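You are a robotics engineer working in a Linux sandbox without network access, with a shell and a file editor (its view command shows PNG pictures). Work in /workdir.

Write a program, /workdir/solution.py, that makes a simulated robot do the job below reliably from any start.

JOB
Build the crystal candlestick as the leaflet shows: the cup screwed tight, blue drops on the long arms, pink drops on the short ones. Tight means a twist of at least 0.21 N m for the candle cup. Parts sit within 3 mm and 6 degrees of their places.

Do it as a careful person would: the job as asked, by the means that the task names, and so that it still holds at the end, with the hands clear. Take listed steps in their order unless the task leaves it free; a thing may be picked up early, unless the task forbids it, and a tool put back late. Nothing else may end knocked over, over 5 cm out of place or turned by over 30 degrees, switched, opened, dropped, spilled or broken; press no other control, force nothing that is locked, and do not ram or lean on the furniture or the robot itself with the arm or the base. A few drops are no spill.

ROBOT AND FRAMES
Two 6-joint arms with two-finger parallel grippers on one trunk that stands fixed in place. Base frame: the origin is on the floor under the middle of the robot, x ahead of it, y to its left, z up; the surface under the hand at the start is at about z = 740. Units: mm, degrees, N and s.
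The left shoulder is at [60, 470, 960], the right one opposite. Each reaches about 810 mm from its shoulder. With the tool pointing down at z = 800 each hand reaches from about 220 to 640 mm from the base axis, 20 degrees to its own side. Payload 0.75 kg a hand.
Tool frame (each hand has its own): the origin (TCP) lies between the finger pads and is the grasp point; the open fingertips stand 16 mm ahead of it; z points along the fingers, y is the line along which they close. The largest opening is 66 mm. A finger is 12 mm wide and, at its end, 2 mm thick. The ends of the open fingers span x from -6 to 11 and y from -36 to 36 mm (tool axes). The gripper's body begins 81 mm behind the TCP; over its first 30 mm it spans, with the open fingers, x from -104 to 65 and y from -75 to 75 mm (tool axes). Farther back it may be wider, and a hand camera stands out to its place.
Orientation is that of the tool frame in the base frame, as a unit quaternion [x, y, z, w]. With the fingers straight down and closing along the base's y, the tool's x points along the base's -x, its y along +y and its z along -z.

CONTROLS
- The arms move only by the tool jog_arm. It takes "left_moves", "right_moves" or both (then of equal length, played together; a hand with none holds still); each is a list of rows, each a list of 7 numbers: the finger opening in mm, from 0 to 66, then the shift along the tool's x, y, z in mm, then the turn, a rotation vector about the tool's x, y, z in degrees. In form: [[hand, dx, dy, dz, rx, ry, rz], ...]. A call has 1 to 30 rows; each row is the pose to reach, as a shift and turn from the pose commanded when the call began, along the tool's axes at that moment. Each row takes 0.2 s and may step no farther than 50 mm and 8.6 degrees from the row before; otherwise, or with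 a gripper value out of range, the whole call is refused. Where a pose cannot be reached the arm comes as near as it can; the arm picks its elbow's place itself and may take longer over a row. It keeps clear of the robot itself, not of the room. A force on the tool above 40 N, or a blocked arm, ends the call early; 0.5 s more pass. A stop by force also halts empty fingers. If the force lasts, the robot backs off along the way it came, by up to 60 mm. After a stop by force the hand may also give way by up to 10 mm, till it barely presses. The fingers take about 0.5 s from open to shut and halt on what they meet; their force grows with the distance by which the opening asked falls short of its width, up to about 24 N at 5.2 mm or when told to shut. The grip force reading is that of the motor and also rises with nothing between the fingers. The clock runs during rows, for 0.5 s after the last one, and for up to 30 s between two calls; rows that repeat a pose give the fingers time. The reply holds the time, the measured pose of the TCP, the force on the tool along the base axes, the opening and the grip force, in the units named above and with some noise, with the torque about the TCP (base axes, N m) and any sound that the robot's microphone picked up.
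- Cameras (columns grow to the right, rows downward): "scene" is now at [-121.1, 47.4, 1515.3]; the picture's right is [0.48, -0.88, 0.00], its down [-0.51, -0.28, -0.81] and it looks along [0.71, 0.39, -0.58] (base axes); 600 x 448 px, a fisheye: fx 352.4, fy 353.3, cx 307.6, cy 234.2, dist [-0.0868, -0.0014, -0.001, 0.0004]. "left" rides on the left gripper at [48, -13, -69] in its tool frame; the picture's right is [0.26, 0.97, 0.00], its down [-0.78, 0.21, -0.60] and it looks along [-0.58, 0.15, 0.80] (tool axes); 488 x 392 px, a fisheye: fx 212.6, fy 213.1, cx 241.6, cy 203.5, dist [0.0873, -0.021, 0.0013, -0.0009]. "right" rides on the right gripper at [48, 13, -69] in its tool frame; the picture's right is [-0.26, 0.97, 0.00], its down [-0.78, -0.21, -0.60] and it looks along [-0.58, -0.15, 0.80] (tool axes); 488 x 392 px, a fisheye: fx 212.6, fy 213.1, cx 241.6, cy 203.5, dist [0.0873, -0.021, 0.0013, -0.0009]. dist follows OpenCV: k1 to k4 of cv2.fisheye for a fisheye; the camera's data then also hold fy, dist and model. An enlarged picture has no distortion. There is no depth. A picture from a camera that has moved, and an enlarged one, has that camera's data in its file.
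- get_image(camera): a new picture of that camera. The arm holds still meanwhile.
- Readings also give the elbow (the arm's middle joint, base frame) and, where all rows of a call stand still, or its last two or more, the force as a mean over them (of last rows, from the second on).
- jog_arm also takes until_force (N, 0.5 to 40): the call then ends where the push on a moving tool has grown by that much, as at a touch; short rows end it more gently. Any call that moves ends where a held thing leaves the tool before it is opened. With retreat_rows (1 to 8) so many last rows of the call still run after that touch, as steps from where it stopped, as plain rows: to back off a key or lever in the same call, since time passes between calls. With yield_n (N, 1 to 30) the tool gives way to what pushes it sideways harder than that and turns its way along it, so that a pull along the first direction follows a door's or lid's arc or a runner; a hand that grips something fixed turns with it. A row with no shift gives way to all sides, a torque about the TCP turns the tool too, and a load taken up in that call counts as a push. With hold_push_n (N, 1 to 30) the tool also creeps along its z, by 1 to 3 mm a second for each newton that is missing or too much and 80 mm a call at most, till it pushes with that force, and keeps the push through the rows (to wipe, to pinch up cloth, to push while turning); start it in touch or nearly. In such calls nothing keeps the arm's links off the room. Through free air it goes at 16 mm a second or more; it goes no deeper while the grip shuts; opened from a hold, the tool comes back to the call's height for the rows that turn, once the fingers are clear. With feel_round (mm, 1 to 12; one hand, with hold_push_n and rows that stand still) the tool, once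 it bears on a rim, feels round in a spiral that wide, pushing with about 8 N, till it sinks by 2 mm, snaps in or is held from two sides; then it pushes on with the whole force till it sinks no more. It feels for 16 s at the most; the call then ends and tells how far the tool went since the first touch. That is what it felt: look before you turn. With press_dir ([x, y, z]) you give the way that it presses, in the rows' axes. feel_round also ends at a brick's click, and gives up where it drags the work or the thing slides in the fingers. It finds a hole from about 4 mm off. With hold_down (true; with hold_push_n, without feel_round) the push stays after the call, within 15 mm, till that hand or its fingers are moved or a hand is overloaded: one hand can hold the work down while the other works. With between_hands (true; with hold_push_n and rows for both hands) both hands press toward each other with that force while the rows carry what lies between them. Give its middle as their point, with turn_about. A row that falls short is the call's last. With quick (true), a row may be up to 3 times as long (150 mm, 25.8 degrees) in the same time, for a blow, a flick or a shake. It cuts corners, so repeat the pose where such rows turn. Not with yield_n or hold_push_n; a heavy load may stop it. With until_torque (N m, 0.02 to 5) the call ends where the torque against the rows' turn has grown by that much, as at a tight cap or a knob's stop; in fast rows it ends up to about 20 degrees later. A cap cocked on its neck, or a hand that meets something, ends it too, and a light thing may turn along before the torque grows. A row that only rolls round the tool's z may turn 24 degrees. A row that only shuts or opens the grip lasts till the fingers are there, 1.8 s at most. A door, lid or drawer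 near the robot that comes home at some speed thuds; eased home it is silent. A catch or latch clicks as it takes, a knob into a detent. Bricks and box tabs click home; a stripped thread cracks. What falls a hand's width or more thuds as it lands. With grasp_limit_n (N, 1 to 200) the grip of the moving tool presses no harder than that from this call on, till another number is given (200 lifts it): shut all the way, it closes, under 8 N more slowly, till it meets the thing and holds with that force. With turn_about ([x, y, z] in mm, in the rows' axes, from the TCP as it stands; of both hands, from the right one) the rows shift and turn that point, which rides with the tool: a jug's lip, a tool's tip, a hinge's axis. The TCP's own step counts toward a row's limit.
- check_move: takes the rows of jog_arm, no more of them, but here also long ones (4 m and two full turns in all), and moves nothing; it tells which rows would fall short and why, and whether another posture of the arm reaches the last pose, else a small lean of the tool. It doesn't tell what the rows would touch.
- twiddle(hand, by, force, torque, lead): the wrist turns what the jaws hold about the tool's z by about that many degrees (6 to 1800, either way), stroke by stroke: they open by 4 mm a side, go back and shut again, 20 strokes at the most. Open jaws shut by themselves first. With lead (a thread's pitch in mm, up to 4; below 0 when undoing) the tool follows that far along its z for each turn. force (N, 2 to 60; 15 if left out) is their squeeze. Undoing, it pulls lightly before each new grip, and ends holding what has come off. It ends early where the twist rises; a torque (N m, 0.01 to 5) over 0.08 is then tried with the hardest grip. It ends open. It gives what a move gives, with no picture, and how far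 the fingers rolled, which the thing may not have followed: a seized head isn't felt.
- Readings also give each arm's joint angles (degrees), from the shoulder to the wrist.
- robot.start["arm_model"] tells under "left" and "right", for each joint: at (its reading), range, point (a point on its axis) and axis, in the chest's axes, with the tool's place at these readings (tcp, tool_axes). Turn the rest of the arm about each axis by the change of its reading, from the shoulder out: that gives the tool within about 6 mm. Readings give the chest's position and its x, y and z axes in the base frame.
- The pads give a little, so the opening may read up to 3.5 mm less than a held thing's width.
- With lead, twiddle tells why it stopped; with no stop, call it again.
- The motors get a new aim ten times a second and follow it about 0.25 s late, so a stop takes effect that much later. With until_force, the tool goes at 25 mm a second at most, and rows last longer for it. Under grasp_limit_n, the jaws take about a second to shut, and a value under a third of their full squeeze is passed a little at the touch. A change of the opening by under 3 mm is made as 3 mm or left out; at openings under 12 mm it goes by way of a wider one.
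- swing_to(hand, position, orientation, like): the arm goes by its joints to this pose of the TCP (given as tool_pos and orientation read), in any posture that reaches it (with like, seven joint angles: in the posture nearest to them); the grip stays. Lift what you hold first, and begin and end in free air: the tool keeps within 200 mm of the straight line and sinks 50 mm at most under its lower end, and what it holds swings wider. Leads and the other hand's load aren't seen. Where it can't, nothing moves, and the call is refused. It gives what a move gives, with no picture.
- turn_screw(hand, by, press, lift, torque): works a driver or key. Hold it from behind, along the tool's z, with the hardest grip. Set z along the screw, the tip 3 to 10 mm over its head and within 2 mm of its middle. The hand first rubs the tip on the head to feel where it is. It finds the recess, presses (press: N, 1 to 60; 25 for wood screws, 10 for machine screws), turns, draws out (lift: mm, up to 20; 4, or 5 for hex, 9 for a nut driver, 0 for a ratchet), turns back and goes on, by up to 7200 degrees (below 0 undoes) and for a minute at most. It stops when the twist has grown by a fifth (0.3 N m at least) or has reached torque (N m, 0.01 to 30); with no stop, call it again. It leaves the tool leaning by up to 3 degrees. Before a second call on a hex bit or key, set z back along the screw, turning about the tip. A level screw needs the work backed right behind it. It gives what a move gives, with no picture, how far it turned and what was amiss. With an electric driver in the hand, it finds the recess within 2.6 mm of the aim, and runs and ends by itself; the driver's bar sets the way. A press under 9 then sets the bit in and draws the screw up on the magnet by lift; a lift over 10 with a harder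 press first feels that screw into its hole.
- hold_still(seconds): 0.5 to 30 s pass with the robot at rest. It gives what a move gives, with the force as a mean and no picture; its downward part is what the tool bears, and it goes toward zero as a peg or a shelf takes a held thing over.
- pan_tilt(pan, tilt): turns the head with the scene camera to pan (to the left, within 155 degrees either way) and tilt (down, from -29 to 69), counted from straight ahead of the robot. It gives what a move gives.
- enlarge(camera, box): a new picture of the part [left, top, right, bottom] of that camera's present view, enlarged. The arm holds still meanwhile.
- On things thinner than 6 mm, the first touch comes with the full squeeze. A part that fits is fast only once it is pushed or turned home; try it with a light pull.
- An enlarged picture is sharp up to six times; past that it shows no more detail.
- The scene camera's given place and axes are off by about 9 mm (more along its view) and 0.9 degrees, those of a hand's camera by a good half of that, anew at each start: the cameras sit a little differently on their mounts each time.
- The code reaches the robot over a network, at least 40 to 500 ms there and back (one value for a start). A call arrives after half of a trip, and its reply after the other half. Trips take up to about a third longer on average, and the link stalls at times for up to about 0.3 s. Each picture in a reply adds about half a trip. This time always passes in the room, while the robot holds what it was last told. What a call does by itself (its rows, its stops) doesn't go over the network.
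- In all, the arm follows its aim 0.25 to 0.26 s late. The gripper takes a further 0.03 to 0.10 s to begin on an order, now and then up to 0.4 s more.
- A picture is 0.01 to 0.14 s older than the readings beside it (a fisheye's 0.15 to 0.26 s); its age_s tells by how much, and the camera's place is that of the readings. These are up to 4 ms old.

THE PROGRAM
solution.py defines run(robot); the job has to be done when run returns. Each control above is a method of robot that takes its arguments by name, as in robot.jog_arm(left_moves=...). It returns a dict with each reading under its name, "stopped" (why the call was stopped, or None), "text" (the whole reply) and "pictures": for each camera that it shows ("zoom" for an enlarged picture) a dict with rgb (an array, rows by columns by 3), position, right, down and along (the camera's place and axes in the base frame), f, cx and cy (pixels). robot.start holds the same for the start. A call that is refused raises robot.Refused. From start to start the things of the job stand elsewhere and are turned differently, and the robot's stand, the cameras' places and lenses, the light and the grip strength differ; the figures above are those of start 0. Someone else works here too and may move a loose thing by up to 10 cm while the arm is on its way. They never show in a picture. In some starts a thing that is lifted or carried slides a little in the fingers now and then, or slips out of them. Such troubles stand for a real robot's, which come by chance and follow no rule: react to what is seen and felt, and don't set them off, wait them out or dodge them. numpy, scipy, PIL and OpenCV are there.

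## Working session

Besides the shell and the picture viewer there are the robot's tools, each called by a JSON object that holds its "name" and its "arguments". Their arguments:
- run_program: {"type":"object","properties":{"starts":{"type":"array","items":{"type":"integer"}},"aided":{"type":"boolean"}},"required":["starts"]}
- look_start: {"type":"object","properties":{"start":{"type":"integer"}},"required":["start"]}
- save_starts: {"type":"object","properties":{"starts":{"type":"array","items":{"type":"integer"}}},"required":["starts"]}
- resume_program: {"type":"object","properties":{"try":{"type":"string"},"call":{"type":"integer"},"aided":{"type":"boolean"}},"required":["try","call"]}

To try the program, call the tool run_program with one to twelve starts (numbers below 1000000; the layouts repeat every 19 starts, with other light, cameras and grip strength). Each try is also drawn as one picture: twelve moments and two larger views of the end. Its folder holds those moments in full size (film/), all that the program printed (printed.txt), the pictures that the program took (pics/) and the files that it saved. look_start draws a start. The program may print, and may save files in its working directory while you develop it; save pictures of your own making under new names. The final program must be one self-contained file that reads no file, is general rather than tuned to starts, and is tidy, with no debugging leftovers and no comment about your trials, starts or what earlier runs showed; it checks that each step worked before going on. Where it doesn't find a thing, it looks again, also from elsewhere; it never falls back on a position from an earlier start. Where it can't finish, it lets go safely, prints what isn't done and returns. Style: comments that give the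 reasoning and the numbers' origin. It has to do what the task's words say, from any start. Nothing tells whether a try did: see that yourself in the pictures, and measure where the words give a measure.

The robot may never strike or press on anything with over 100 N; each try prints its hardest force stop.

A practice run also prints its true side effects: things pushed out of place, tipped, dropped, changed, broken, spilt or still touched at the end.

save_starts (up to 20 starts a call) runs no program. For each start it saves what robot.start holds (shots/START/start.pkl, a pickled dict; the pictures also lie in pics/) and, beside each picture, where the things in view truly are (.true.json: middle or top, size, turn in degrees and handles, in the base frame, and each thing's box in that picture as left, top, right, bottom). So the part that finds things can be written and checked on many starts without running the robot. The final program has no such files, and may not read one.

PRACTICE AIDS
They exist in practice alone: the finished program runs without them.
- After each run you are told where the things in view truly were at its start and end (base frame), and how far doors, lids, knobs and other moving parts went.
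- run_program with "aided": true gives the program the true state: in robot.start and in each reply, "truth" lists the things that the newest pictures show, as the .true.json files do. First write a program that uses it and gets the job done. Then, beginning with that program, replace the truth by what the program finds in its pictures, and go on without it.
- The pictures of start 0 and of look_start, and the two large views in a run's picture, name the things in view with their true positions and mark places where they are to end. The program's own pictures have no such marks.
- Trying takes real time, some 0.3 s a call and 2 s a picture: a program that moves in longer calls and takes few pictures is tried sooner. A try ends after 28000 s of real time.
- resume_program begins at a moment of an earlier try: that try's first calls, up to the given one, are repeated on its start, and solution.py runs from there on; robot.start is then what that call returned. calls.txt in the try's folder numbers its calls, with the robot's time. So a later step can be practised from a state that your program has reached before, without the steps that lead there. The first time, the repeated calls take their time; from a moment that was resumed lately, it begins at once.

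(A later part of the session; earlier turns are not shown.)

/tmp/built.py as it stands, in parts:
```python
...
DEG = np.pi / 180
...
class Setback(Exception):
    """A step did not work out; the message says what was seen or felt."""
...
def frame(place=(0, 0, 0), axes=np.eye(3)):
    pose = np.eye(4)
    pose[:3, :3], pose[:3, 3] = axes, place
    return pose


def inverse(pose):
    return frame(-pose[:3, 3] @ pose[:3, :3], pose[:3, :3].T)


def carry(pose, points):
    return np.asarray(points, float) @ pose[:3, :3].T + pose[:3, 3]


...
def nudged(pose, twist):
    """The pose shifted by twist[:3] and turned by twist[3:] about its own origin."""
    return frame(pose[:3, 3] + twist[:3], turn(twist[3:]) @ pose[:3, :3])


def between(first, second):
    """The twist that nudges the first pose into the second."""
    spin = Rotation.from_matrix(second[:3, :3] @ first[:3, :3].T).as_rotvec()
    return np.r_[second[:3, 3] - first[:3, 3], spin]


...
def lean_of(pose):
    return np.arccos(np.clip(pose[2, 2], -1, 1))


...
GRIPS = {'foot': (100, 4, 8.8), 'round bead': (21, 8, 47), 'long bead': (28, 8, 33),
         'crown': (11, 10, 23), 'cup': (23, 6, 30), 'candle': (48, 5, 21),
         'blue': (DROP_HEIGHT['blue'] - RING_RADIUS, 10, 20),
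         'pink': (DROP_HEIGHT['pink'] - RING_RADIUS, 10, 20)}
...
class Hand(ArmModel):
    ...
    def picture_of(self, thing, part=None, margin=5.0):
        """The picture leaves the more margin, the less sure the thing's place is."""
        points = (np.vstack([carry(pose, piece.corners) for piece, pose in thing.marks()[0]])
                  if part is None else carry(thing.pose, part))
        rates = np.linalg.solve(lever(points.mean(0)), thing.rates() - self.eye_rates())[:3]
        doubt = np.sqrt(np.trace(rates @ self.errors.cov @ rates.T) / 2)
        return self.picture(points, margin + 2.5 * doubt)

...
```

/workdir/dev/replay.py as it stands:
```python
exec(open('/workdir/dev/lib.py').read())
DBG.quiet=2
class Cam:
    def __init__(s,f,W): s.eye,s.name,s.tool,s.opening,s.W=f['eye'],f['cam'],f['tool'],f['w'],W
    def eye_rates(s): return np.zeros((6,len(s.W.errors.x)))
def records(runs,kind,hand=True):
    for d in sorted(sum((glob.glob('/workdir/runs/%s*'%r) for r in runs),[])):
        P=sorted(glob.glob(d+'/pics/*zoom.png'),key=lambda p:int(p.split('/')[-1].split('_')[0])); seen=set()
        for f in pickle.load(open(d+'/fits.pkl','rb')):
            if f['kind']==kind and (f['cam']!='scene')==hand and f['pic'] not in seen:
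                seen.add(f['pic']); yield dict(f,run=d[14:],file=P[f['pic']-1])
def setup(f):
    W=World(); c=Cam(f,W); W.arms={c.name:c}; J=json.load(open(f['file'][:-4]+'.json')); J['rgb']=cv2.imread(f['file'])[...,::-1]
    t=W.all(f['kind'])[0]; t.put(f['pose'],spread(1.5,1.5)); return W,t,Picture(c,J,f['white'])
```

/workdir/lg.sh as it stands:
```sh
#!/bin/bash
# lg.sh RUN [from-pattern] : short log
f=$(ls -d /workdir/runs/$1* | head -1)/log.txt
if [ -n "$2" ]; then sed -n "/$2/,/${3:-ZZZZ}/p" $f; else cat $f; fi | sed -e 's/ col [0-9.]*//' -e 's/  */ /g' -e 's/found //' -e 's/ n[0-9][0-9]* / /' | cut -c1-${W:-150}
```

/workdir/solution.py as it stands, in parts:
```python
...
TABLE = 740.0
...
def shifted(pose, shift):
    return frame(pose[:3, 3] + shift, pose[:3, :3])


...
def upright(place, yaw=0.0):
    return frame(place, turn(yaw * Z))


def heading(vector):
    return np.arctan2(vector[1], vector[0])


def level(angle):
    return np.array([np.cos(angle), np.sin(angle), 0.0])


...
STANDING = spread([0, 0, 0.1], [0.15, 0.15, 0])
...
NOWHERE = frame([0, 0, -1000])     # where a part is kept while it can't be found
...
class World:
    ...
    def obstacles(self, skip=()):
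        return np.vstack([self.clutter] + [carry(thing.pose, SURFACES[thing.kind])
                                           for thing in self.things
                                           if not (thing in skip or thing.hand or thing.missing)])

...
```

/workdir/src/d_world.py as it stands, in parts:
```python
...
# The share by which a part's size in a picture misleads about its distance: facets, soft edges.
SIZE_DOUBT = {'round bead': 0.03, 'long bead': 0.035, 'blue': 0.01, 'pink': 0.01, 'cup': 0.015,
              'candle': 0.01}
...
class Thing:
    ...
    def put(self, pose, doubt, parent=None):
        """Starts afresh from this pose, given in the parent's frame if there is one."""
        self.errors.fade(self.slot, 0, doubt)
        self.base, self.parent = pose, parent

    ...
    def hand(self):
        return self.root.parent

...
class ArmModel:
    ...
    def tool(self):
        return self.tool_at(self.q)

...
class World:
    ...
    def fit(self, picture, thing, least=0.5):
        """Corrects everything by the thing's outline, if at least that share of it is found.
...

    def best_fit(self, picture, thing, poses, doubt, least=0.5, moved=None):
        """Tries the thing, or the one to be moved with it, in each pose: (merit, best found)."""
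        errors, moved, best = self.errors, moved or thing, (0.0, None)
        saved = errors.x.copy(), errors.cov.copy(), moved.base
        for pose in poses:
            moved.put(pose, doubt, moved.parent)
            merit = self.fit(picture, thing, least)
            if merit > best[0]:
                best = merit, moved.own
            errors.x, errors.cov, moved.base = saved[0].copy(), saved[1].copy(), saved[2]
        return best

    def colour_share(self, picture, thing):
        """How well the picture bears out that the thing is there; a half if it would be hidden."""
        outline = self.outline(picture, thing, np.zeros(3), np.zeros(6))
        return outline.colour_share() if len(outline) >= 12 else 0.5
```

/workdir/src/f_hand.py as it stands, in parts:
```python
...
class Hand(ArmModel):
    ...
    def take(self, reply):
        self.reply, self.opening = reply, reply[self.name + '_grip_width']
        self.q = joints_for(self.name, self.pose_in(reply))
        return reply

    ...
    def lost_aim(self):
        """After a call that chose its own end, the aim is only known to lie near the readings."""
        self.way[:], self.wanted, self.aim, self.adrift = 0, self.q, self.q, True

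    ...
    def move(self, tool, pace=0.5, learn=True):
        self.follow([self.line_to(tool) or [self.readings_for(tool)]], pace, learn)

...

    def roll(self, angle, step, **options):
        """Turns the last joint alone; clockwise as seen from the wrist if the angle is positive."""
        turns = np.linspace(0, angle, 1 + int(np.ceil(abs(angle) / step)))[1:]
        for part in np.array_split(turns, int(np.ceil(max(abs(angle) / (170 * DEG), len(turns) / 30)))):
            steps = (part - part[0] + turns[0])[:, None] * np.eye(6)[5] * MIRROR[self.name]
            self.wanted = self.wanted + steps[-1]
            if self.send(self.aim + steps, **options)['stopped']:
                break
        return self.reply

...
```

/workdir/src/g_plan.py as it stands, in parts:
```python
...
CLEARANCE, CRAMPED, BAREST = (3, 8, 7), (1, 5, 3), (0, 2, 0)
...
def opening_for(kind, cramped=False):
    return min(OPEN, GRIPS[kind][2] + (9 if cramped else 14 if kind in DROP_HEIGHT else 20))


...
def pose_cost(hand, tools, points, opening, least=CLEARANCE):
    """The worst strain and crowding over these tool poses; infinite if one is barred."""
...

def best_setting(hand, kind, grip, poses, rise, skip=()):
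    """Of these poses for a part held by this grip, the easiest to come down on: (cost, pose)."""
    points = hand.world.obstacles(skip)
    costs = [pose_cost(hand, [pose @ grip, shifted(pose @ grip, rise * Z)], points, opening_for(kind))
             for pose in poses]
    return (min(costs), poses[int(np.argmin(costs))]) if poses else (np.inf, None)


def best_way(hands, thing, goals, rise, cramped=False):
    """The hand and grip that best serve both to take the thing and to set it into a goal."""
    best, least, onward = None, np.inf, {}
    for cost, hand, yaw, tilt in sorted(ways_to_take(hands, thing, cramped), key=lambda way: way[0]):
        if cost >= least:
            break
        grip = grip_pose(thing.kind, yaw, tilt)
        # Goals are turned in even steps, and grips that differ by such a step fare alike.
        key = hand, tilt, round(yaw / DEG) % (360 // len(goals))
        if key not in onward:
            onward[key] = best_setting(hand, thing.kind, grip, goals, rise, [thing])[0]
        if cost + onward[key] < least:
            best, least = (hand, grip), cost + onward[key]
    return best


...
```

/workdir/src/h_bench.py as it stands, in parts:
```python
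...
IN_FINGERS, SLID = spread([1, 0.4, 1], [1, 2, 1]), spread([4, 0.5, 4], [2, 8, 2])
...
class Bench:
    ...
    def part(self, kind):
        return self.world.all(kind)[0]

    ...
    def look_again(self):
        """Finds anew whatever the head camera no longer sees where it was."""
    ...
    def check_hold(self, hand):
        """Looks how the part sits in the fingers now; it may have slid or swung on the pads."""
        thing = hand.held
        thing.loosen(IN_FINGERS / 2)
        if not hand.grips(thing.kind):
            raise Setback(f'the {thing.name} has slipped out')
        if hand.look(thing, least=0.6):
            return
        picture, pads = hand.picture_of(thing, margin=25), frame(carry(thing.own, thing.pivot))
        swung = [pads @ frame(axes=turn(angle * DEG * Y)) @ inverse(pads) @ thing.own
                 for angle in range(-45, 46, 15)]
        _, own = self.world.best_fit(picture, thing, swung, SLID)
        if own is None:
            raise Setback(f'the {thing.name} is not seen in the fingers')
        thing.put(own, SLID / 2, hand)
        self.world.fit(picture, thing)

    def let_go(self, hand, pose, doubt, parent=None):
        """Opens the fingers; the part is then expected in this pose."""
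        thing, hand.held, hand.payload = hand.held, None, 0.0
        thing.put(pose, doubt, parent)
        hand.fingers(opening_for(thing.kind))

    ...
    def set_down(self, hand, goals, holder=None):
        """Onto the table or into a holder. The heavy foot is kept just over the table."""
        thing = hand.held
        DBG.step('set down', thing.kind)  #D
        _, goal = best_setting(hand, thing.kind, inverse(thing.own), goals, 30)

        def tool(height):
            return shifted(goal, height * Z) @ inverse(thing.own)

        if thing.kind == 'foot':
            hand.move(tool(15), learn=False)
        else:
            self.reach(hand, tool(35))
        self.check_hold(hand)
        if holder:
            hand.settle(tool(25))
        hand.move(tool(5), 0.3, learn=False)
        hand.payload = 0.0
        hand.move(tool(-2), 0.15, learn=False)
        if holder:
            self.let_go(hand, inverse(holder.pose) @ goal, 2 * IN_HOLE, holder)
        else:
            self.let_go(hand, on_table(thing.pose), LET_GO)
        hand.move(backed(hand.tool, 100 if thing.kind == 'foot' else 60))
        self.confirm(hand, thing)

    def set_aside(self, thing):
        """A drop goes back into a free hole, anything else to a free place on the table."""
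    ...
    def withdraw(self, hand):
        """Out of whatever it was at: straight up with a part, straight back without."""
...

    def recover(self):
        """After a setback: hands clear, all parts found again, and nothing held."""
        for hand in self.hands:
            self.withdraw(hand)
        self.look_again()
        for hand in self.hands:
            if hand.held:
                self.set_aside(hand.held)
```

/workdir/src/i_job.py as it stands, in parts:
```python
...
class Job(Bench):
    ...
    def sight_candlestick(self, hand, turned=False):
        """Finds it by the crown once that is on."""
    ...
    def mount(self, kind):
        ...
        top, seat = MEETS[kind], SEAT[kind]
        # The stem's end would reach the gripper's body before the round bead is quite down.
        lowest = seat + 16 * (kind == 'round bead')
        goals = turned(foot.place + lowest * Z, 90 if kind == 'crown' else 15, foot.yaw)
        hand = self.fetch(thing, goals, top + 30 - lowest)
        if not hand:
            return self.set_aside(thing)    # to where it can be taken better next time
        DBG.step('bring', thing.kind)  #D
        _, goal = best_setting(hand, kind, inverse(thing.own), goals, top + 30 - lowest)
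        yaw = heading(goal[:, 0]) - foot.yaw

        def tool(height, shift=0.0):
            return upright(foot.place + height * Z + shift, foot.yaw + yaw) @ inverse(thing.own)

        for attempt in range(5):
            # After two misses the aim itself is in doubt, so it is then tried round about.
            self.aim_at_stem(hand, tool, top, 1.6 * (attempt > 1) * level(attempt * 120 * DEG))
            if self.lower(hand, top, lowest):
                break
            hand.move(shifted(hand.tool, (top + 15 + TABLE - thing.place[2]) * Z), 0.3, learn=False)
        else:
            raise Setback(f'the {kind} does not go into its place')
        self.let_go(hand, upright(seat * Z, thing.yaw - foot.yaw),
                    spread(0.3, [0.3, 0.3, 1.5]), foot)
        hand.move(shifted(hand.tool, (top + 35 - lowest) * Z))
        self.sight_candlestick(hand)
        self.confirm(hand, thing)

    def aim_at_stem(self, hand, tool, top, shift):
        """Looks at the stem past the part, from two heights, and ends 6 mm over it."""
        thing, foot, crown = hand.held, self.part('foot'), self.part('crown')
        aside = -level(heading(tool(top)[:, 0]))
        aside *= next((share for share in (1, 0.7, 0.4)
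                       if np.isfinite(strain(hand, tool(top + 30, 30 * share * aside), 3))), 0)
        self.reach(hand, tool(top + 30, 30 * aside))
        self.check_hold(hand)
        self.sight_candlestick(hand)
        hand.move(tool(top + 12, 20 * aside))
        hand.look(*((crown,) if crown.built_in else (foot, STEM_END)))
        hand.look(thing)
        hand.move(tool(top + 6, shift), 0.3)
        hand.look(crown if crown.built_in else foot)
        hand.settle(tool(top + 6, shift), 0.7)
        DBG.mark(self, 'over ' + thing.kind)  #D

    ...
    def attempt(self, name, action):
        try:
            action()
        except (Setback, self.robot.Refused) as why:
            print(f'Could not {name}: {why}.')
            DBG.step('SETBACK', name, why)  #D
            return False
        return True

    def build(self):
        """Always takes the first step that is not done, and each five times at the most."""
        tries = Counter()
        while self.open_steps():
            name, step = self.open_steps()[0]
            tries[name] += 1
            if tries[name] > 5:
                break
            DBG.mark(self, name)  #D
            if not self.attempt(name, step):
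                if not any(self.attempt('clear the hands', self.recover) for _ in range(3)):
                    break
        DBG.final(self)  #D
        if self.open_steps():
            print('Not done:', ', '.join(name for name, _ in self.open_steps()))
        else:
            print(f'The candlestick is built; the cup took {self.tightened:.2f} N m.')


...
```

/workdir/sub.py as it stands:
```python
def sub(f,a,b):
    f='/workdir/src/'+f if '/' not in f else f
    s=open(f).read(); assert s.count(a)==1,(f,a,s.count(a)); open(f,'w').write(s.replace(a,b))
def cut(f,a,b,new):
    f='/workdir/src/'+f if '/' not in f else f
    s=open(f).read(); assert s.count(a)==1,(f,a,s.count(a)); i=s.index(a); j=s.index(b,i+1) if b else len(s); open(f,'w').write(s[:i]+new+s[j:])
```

```bash
cd /workdir && cat > /tmp/e1.py <<'EOF'
from sub import *
cut('d_world.py','    def best_fit(','    def colour_share(self, picture, thing)','''    def best_fit(self, picture, thing, poses, doubt, least=0.5, moved=None, handicap=None):
        """Tries the thing, or the one to be moved with it, in each pose: (merit, best found)."""
        errors, moved, best = self.errors, moved or thing, (0.0, None)
        saved = errors.x.copy(), errors.cov.copy(), moved.base
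        for pose in poses:
            moved.put(pose, doubt, moved.parent)
            merit = self.fit(picture, thing, least) - (handicap(moved.own) if handicap else 0)
            if merit > best[0]:
                best = merit, moved.own
            errors.x, errors.cov, moved.base = saved[0].copy(), saved[1].copy(), saved[2]
        return best

''')
cut('h_bench.py','        picture, pads = hand.picture_of(thing, margin=25)','    def let_go(','''        picture, before = hand.picture_of(thing, margin=25), thing.own
        pads, down = frame(carry(before, thing.pivot)), -hand.tool[2, :3] * [1, 0, 1]
        poses = [nudged(pads, np.r_[slide * down, swing * DEG * Y]) @ inverse(pads) @ before
                 for swing in range(-45, 46, 15) for slide in (0, 10)]
        # A bead's outline changes little as it swings, so a wide swing needs a clearly better fit.
        _, own = self.world.best_fit(picture, thing, poses, SLID, handicap=lambda own: (
            np.linalg.norm(between(before, own)[3:]) / 3))
        if own is None:
            raise Setback(f'the {thing.name} is not seen in the fingers')
        thing.put(own, SLID / 2, hand)
        self.world.fit(picture, thing)

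''')
EOF
python3 /tmp/e1.py; cat dev/moved.py | head -20
cat > dev/t9.py <<'EOF'
exec(open('/workdir/dev/replay.py').read())
# check_hold's multi-start on recorded held pictures
import sys
for run,kind,ns in (('030*start23','long bead',(77,78)),('028*start0','long bead',range(55,70))):
  for f in records([run],kind):
    if f['n'] not in ns or not f['held']: continue
    W,t,p=setup(f); c=p.camera; c.pose=c.tool; c.rates=c.eye_rates
    print(run,f['n'],'lean',lean_of(f['pose'])/DEG)
    own=inverse(c.tool)@f['pose']
    # upright version
    up=nudged(own@frame(t.pivot),np.r_[0,0,0,Rotation.align_vectors([c.tool[2,:3]],[own[:3,2]])[0].as_rotvec()])@frame(-t.pivot)
    up[:3,3]+=GRIPS[kind][1]*Z-carry(up,t.pivot)
    t.put(up,IN_FINGERS,c); before=up
    pads,down=frame(carry(before,t.pivot)),-c.tool[2,:3]*[1,0,1]
    for swing in range(-45,46,15):
      for slide in (0,10):
        pose=nudged(pads,np.r_[slide*down,swing*DEG*Y])@inverse(pads)@before
        m,o=W.best_fit(p,t,[pose],SLID)
        if o is not None: print('  ',swing,slide,'merit %.2f'%m,'swing %.0f'%(between(before,o)[4]/DEG),carry(o,t.pivot)-carry(before,t.pivot),'net %.2f'%(m-np.linalg.norm(between(before,o)[3:])/3))
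EOF
python3 dev/t9.py 2>&1 | tail -60
```

```text
exec(open('/workdir/dev/lib.py').read())
# things that jumped on the table between fits without having been held
for d in sorted(glob.glob('/workdir/runs/%s*'%sys.argv[1])):
    last={}; held=set(); out=[]
    for f in pickle.load(open(d+'/fits.pkl','rb')):
        if f['held']: held.add(f['kind'])
        hs=[u for u in f['truth'] or [] if u['name']=='drop holder']
        for u in f['truth'] or []:
            k=KIND.get(u['name'])
            if k in(None,'blue','pink') or k in held: continue
            if k=='holder':
                if 'H' not in last and len(hs)==2: last['H']=[np.array(h['centre']) for h in hs]
                if 'H' in last and min(np.linalg.norm(c-u['centre']) for c in last['H'])>6: out.append((f['n'],'holder',u['centre'])); last['H'].append(np.array(u['centre']))
                continue
            c=np.array(u['centre'])
            if k in last and np.linalg.norm(c-last[k][0])>4 and abs(c[2]-last[k][0][2])<3: out.append((f['n'],f['kind'],'->',k,(c-last[k][0])[:2],wrapped(u['yaw']-last[k][1],360)))
            last[k]=c,u['yaw']
    print(d[14:],*out)
   0 0 merit 0.56 swing 1 [1.1  0.2  0.73] net 0.55
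   0 10 merit 0.57 swing 1 [-0.35  0.38  3.44] net 0.56
   15 0 merit 0.59 swing 5 [0.28 0.54 2.  ] net 0.56
   15 10 merit 0.56 swing 8 [-1.94  0.73  5.64] net 0.51
   30 0 merit 0.48 swing 16 [-2.29  0.69  4.72] net 0.38
   30 10 merit 0.49 swing 17 [-3.95  0.8   8.22] net 0.39
030*start23 78 lean 53.572919643685935
   -45 0 merit 0.73 swing -62 [-5.42  0.74 -4.  ] net 0.37
   -45 10 merit 0.76 swing -64 [-7.51  0.85 -0.63] net 0.39
   -30 10 merit 0.52 swing -54 [-6.91 -0.53  3.39] net 0.20
   -15 0 merit 0.72 swing 1 [1.04 0.2  0.93] net 0.71
   -15 10 merit 0.73 swing 2 [-0.72  0.36  4.23] net 0.72
   0 0 merit 0.73 swing 2 [0.97 0.2  1.06] net 0.72
   0 10 merit 0.73 swing 2 [-0.68  0.37  4.13] net 0.72
   15 0 merit 0.70 swing 1 [1.06 0.14 1.42] net 0.70
   15 10 merit 0.73 swing 2 [-0.67  0.38  4.18] net 0.72
   30 0 merit 0.75 swing 4 [0.68 0.11 2.11] net 0.73
   30 10 merit 0.73 swing 2 [-0.81  0.36  4.37] net 0.71
   45 0 merit 0.83 swing 4 [0.7  0.21 2.02] net 0.81
   45 10 merit 0.54 swing 19 [-4.53  0.56  9.4 ] net 0.43
028*start0 58 lean 1.1994495767367321
   -30 0 merit 0.74 swing 2 [ 5.96  0.34 11.4 ] net 0.72
   -30 10 merit 0.69 swing -0 [ 4.97  0.13 13.48] net 0.69
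   -15 0 merit 0.95 swing 15 [ 6.71  0.34 11.67] net 0.86
   -15 10 merit 0.95 swing 15 [ 5.41  0.14 14.37] net 0.86
   0 0 merit 0.86 swing 16 [ 6.38 -0.03 11.81] net 0.76
   0 10 merit 0.96 swing 16 [ 5.32  0.05 14.22] net 0.86
   15 0 merit 0.96 swing 18 [ 6.29  0.33 11.72] net 0.85
   15 10 merit 0.95 swing 17 [ 5.09  0.17 14.49] net 0.85
   30 0 merit 0.79 swing 35 [ 5.61  0.29 12.22] net 0.58
   30 10 merit 0.73 swing 36 [ 4.1   0.14 14.76] net 0.53
   45 0 merit 0.62 swing 51 [ 2.92  0.12 10.64] net 0.32
   45 10 merit 0.76 swing 35 [ 4.04  0.12 14.69] net 0.55
028*start0 59 lean 35.09478101202626
   -30 0 merit 0.77 swing 3 [ 6.73  0.25 10.61] net 0.75
   -15 0 merit 0.97 swing 17 [ 6.92  0.31 11.23] net 0.87
   -15 10 merit 0.96 swing 17 [ 5.64  0.01 13.85] net 0.86
   0 0 merit 0.96 swing 18 [ 6.88  0.28 11.2 ] net 0.86
   0 10 merit 0.97 swing 18 [ 5.33  0.12 14.12] net 0.87
   15 0 merit 0.96 swing 19 [ 6.46  0.31 11.22] net 0.85
   15 10 merit 0.97 swing 18 [ 5.34  0.08 14.08] net 0.86
   30 0 merit 0.95 swing 31 [ 5.28  0.13 11.26] net 0.77
   30 10 merit 0.95 swing 30 [ 3.89 -0.03 14.06] net 0.77
   45 0 merit 0.94 swing 31 [ 5.5   0.1  11.34] net 0.76
   45 10 merit 0.94 swing 31 [ 3.83 -0.02 14.14] net 0.76
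028*start0 69 lean 0.22301316594231915
   -45 0 merit 0.67 swing -19 [ 6.59  0.26 10.59] net 0.56
   -45 10 merit 0.67 swing -21 [ 5.33  0.25 12.29] net 0.55
   -30 0 merit 0.97 swing -1 [ 6.65  0.29 11.51] net 0.96
   -30 10 merit 0.97 swing -2 [ 5.82  0.18 13.2 ] net 0.96
   -15 0 merit 0.96 swing 0 [ 6.51  0.3  11.55] net 0.96
   -15 10 merit 0.97 swing 0 [ 5.73  0.2  13.27] net 0.97
   0 0 merit 0.95 swing -0 [ 6.65  0.33 11.9 ] net 0.95
   0 10 merit 0.97 swing 0 [ 5.77  0.15 13.22] net 0.96
   15 0 merit 0.96 swing 1 [ 6.48  0.28 11.8 ] net 0.95
   15 10 merit 0.96 swing 1 [ 5.64  0.17 13.57] net 0.96
   30 0 merit 0.62 swing 46 [1.92 0.12 9.52] net 0.36
   30 10 merit 0.84 swing 14 [ 4.4   0.01 13.6 ] net 0.76
   45 0 merit 0.86 swing 58 [2.33 0.18 9.23] net 0.53
   45 10 merit 0.71 swing 46 [ 1.73  0.12 11.77] net 0.45
```

```bash
cd /workdir && cat > /tmp/e2.py <<'EOF'
from sub import *
cut('g_plan.py','def best_setting(','def best_way(','''def best_setting(hand, kind, grip, poses, rise, skip=(), least=CLEARANCE):
    """Of these poses for a part held by this grip, the easiest to come down on: (cost, pose)."""
    points = hand.world.obstacles(skip)
    costs = [pose_cost(hand, [pose @ grip, shifted(pose @ grip, rise * Z)], points,
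                       opening_for(kind), least) for pose in poses]
    return min(costs), poses[int(np.argmin(costs))]


''')
sub('h_bench.py','''    def let_go(self, hand, pose''','''    def choose_goal(self, hand, goals, rise):
        """The easiest of these poses for the part as it sits in the fingers now."""
        thing = hand.held
        cost, goal = best_setting(hand, thing.kind, inverse(thing.own), goals, rise, least=BAREST)
        if np.isinf(cost):
            raise Setback(f'the {thing.name} has to be taken anew')
        return goal

    def let_go(self, hand, pose''')
sub('h_bench.py','''        _, goal = best_setting(hand, thing.kind, inverse(thing.own), goals, 30)
''','''        goal = self.choose_goal(hand, goals, 30)
''')
sub('h_bench.py','''        self.check_hold(hand)
        if holder:
''','''        self.check_hold(hand)
        self.choose_goal(hand, [goal], 15)
        if holder:
''')
cut('h_bench.py','    def recover(self):',None,'''    def recover(self, anyhow=False):
        """After a setback: hands clear, all parts found again, and nothing held.

        As the last resort a part is put down anyhow, on whatever lies beneath it.
        """
        for hand in self.hands:
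            if anyhow and hand.held:
                hand.feel_down()
                self.let_go(hand, NOWHERE, STANDING)
            self.withdraw(hand)
        self.look_again()
        for hand in self.hands:
            if hand.held:
                self.set_aside(hand.held)


''')
sub('f_hand.py','''    def roll(self, angle''','''    def feel_down(self):
        """Straight down till the hand or its load bears on something, or the table is reached."""
        depths = np.linspace(0, self.tool[2, 3] - TABLE, 31)[1:]
        rows = [[self.grip, *(-depth * self.tool[2, :3]).tolist(), 0, 0, 0] for depth in depths]
        self.take(self.robot.jog_arm(**{self.name + '_moves': rows}, until_force=8))
        self.lost_aim()

    def roll(self, angle''')
cut('i_job.py','        _, goal = best_setting(hand, kind, inverse(thing.own), goals, top + 30 - lowest)','        for attempt in range(5):','''        yaw = heading(self.choose_goal(hand, goals, top + 30 - lowest)[:, 0]) - foot.yaw
''')
sub('i_job.py',"self.aim_at_stem(hand, tool, top, 1.6 *","self.aim_at_stem(hand, yaw, top, lowest, 1.6 *")
cut('i_job.py','    def aim_at_stem(','        aside = -level(','''    def aim_at_stem(self, hand, yaw, top, lowest, shift):
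        """Looks at the stem past the part, from two heights, and ends 6 mm over it."""
        thing, foot, crown = hand.held, self.part('foot'), self.part('crown')

        def tool(height, shift=0.0):
            return upright(foot.place + height * Z + shift, foot.yaw + yaw) @ inverse(thing.own)

''')
sub('i_job.py','''        self.sight_candlestick(hand)
        hand.move(tool(top + 12, 20 * aside))
''','''        self.sight_candlestick(hand)
        self.choose_goal(hand, [tool(lowest) @ thing.own], top + 12 - lowest)
        hand.move(tool(top + 12, 20 * aside))
''')
sub('i_job.py',"except (Setback, self.robot.Refused) as why:","except (Setback, self.robot.Refused, np.linalg.LinAlgError) as why:")
sub('i_job.py','''            if not self.attempt(name, step):
                if not any(self.attempt('clear the hands', self.recover) for _ in range(3)):
                    break
''','''            if not (self.attempt(name, step)
                    or any(self.attempt('clear the hands', partial(self.recover, anyhow))
                           for anyhow in (False, False, False, True, True))):
                break
''')
EOF
python3 /tmp/e2.py; grep -n "best_setting" src/*.py; sed -n '/def mount/,/def lower/p' src/i_job.py; tail -5 src/h_bench.py | cat -A | cut -c1-60; python3 build.py; python3 -c "import ast;ast.parse(open('solution.py').read())"
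```

```text
src/g_plan.py:71:def best_setting(hand, kind, grip, poses, rise, skip=(), least=CLEARANCE):
src/g_plan.py:89:            onward[key] = best_setting(hand, thing.kind, grip, goals, rise, [thing])[0]
src/h_bench.py:182:        cost, goal = best_setting(hand, thing.kind, inverse(thing.own), goals, rise, least=BAREST)
src/h_bench.py:245:            if hand and np.isfinite(best_setting(hand, thing.kind, inverse(thing.own), goals, 35)[0]):
    def mount(self, kind):
        """Puts a bead, the crown, the cup or the candle onto the candlestick from above."""
        thing, foot = self.part(kind), self.part('foot')
        top, seat = MEETS[kind], SEAT[kind]
        # The stem's end would reach the gripper's body before the round bead is quite down.
        lowest = seat + 16 * (kind == 'round bead')
        goals = turned(foot.place + lowest * Z, 90 if kind == 'crown' else 15, foot.yaw)
        hand = self.fetch(thing, goals, top + 30 - lowest)
        if not hand:
            return self.set_aside(thing)    # to where it can be taken better next time
        DBG.step('bring', thing.kind)  #D
        yaw = heading(self.choose_goal(hand, goals, top + 30 - lowest)[:, 0]) - foot.yaw
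        for attempt in range(5):
            # After two misses the aim itself is in doubt, so it is then tried round about.
            self.aim_at_stem(hand, yaw, top, lowest, 1.6 * (attempt > 1) * level(attempt * 120 * DEG))
            if self.lower(hand, top, lowest):
                break
            hand.move(shifted(hand.tool, (top + 15 + TABLE - thing.place[2]) * Z), 0.3, learn=False)
        else:
            raise Setback(f'the {kind} does not go into its place')
        self.let_go(hand, upright(seat * Z, thing.yaw - foot.yaw),
                    spread(0.3, [0.3, 0.3, 1.5]), foot)
        hand.move(shifted(hand.tool, (top + 35 - lowest) * Z))
        self.sight_candlestick(hand)
        self.confirm(hand, thing)

    def aim_at_stem(self, hand, yaw, top, lowest, shift):
        """Looks at the stem past the part, from two heights, and ends 6 mm over it."""
        thing, foot, crown = hand.held, self.part('foot'), self.part('crown')

        def tool(height, shift=0.0):
            return upright(foot.place + height * Z + shift, foot.yaw + yaw) @ inverse(thing.own)

        aside = -level(heading(tool(top)[:, 0]))
        aside *= next((share for share in (1, 0.7, 0.4)
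                       if np.isfinite(strain(hand, tool(top + 30, 30 * share * aside), 3))), 0)
        self.reach(hand, tool(top + 30, 30 * aside))
        self.check_hold(hand)
        self.sight_candlestick(hand)
        self.choose_goal(hand, [tool(lowest) @ thing.own], top + 12 - lowest)
        hand.move(tool(top + 12, 20 * aside))
        hand.look(*((crown,) if crown.built_in else (foot, STEM_END)))
        hand.look(thing)
        hand.move(tool(top + 6, shift), 0.3)
        hand.look(crown if crown.built_in else foot)
        hand.settle(tool(top + 6, shift), 0.7)
        DBG.mark(self, 'over ' + thing.kind)  #D

    def lower(self, hand, top, lowest):
        for hand in self.hands:$
            if hand.held:$
                self.set_aside(hand.held)$
$
$
```

{"name": "run_program", "arguments": {"starts": [23], "aided": true}}

```text
start 23: the program ran to its end; ended at 1214 s after 714 calls; force stops 0; side effects: none; picture: runs/031_start23/film.png
truly, at the start (base frame, mm): candlestick foot middle [350.0, 0.0, 817.0], turned 79.0 degrees; round stem bead middle [298.0, 157.0, 761.0], turned -14.0 degrees; long stem bead middle [390.0, 118.0, 768.0], turned 117.0 degrees; hook crown middle [526.0, 115.0, 748.0], turned -96.0 degrees; candle middle [560.0, -15.0, 775.0], turned 91.0 degrees; long prism drop middle [460.0, -112.0, 789.0], turned 1.0 degrees; long prism drop middle [506.0, -111.0, 789.0], turned 1.0 degrees; long prism drop middle [552.0, -110.0, 789.0], turned 1.0 degrees; long prism drop middle [598.0, -110.0, 789.0], turned 1.0 degrees; short prism drop middle [427.0, -213.0, 778.0], turned -13.0 degrees; short prism drop middle [472.0, -223.0, 778.0], turned -13.0 degrees; short prism drop middle [516.0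, -234.0, 778.0], turned -13.0 degrees; short prism drop middle [561.0, -245.0, 778.0], turned -13.0 degrees; candle cup middle [482.0, -14.0, 755.0], turned 64.0 degrees; drop holder middle [494.0, -229.0, 753.0], turned -103.0 degrees; drop holder middle [529.0, -111.0, 753.0], turned -89.0 degrees
truly, at the end (base frame, mm): candlestick foot middle [311.0, 40.0, 817.0], turned 97.0 degrees; round stem bead middle [310.0, 40.0, 793.0], turned 126.0 degrees; long stem bead middle [311.0, 40.0, 842.0], turned 121.0 degrees; hook crown middle [311.0, 40.0, 878.0], turned -174.0 degrees; candle middle [311.0, 41.0, 934.0], turned 118.0 degrees; long prism drop middle [320.0, -35.0, 834.0], turned 96.0 degrees; long prism drop middle [386.0, 49.0, 834.0], turned -174.0 degrees; long prism drop middle [301.0, 116.0, 834.0], turned -84.0 degrees; long prism drop middle [236.0, 31.0, 834.0], turned 5.0 degrees; short prism drop middle [268.0, 74.0, 845.0], turned -39.0 degrees; short prism drop middle [344.0, 83.0, 845.0], turned -129.0 degrees; short prism drop middle [277.0, -3.0, 845.0], turned 51.0 degrees; short prism drop middle [354.0, 7.0, 845.0], turned 141.0 degrees; candle cup middle [311.0, 40.0, 901.0], turned 102.0 degrees; drop holder middle [493.0, -229.0, 753.0], turned -103.0 degrees
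Could not put on the crown: the fingers shut to 0 mm on the crown.
The candlestick is built; the cup took 0.28 N m.
```

```bash
cd /workdir && python3 rep.py 031; ./lg.sh 031 "MARK put on the crown" "bring crown" | head -50
```

```text
031_start23 | tight 0.28 | strokes 5 | turns 30 90 90 45 75 | off  (9) | seat 8 | aims 5 | dev -0.5 -0.5 0.7 -0.5 0.8 0.2 0.8 0.2 tilt<=2 yaw<=2 | rej {'fingers': 4}
     == call 138 t 223 SETBACK put on the crown the fingers shut to 0 mm on the crown
== call 131 t 210 MARK put on the crown None
== call 131 t 210 take crown left tilt 10.0
 fit#84 left crown 0.79 mah 0.1 [-0.4 -0.1 0.1 -0. -0. 0.1] err [-1.4 -1.8 -0. ] yaw -0 tilt 0/0
 fit#85 left crown 0.82 mah 2.1 [ 0.4 0.3 -0.1 -0. 0. -0.1] err [-1.3 -1.6 -0. ] yaw -0 tilt 0/0
 fit#86 left crown 0.04 mah 0.1 REJECTED [ 0. 0.1 -0.2 0. -0. -0. ] 
 settled 0 [-0.5 -0.5 -1.2 -0.1 0.1 0. ]
 width 0.0
== call 138 t 223 SETBACK put on the crown the fingers shut to 0 mm on the crown
 fit#87 scene foot 0.90 mah 1.2 [-0.7 3. 11.8 -0.1 -0.2 -0.1] err [-1. -1.9 -0.5] yaw 0 tilt 0/0
 fit#88 scene crown 0.10 mah 0.9 REJECTED [-2.9 -0.3 0.4 -0. -0.3 -0.3] 
 fit#89 scene cup 0.92 mah 0.0 [ 0.5 0.4 2.8 0. -0. -0.1] err [-1.3 -2.5 0.5] yaw 25 tilt 0/0
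 fit#90 scene candle 1.00 mah 1.7 [ 3.4 0.4 6.2 -0.1 -5.2 -5.5] err [ 2.1 -2.3 0.5] yaw 7 tilt 0/0
 fit#91 scene blue holder 0.98 mah 0.3 [ 0.3 0.4 4.3 0.1 -0.1 -0. ] err [ 34. 116.3 0. ] yaw 14 tilt 0/0
 fit#92 scene pink holder 0.98 mah 0.3 [-0.7 -0.6 -5.2 0. -0.1 -0.1] err [-0.4 -2.9 0. ] yaw -0 tilt 0/0
survey crown 0.56 [539. 56. 740.]
== call 145 t 236 MARK put on the crown None
== call 145 t 236 take crown left tilt 25.0
 fit#93 left crown 0.76 mah 0.3 [-0.1 0.9 0.5 0.1 -0. 0.3] err [-2. -0.5 -0. ] yaw -0 tilt 0/0
 fit#94 left crown 0.89 mah 0.4 [-0.1 0.1 0.3 0.1 0. 0. ] err [-2. -0.2 -0. ] yaw -0 tilt 0/0
 fit#95 left crown 0.89 mah 0.4 [-0.1 -0.1 0. -0. 0. -0. ] err [-1.8 -0.2 -0. ] yaw -0 tilt 0/0
 settled 0 [-0.8 -0.5 -1.7 0.2 -0. -0.2]
 width 21.6
== call 153 t 255 bring crown
```

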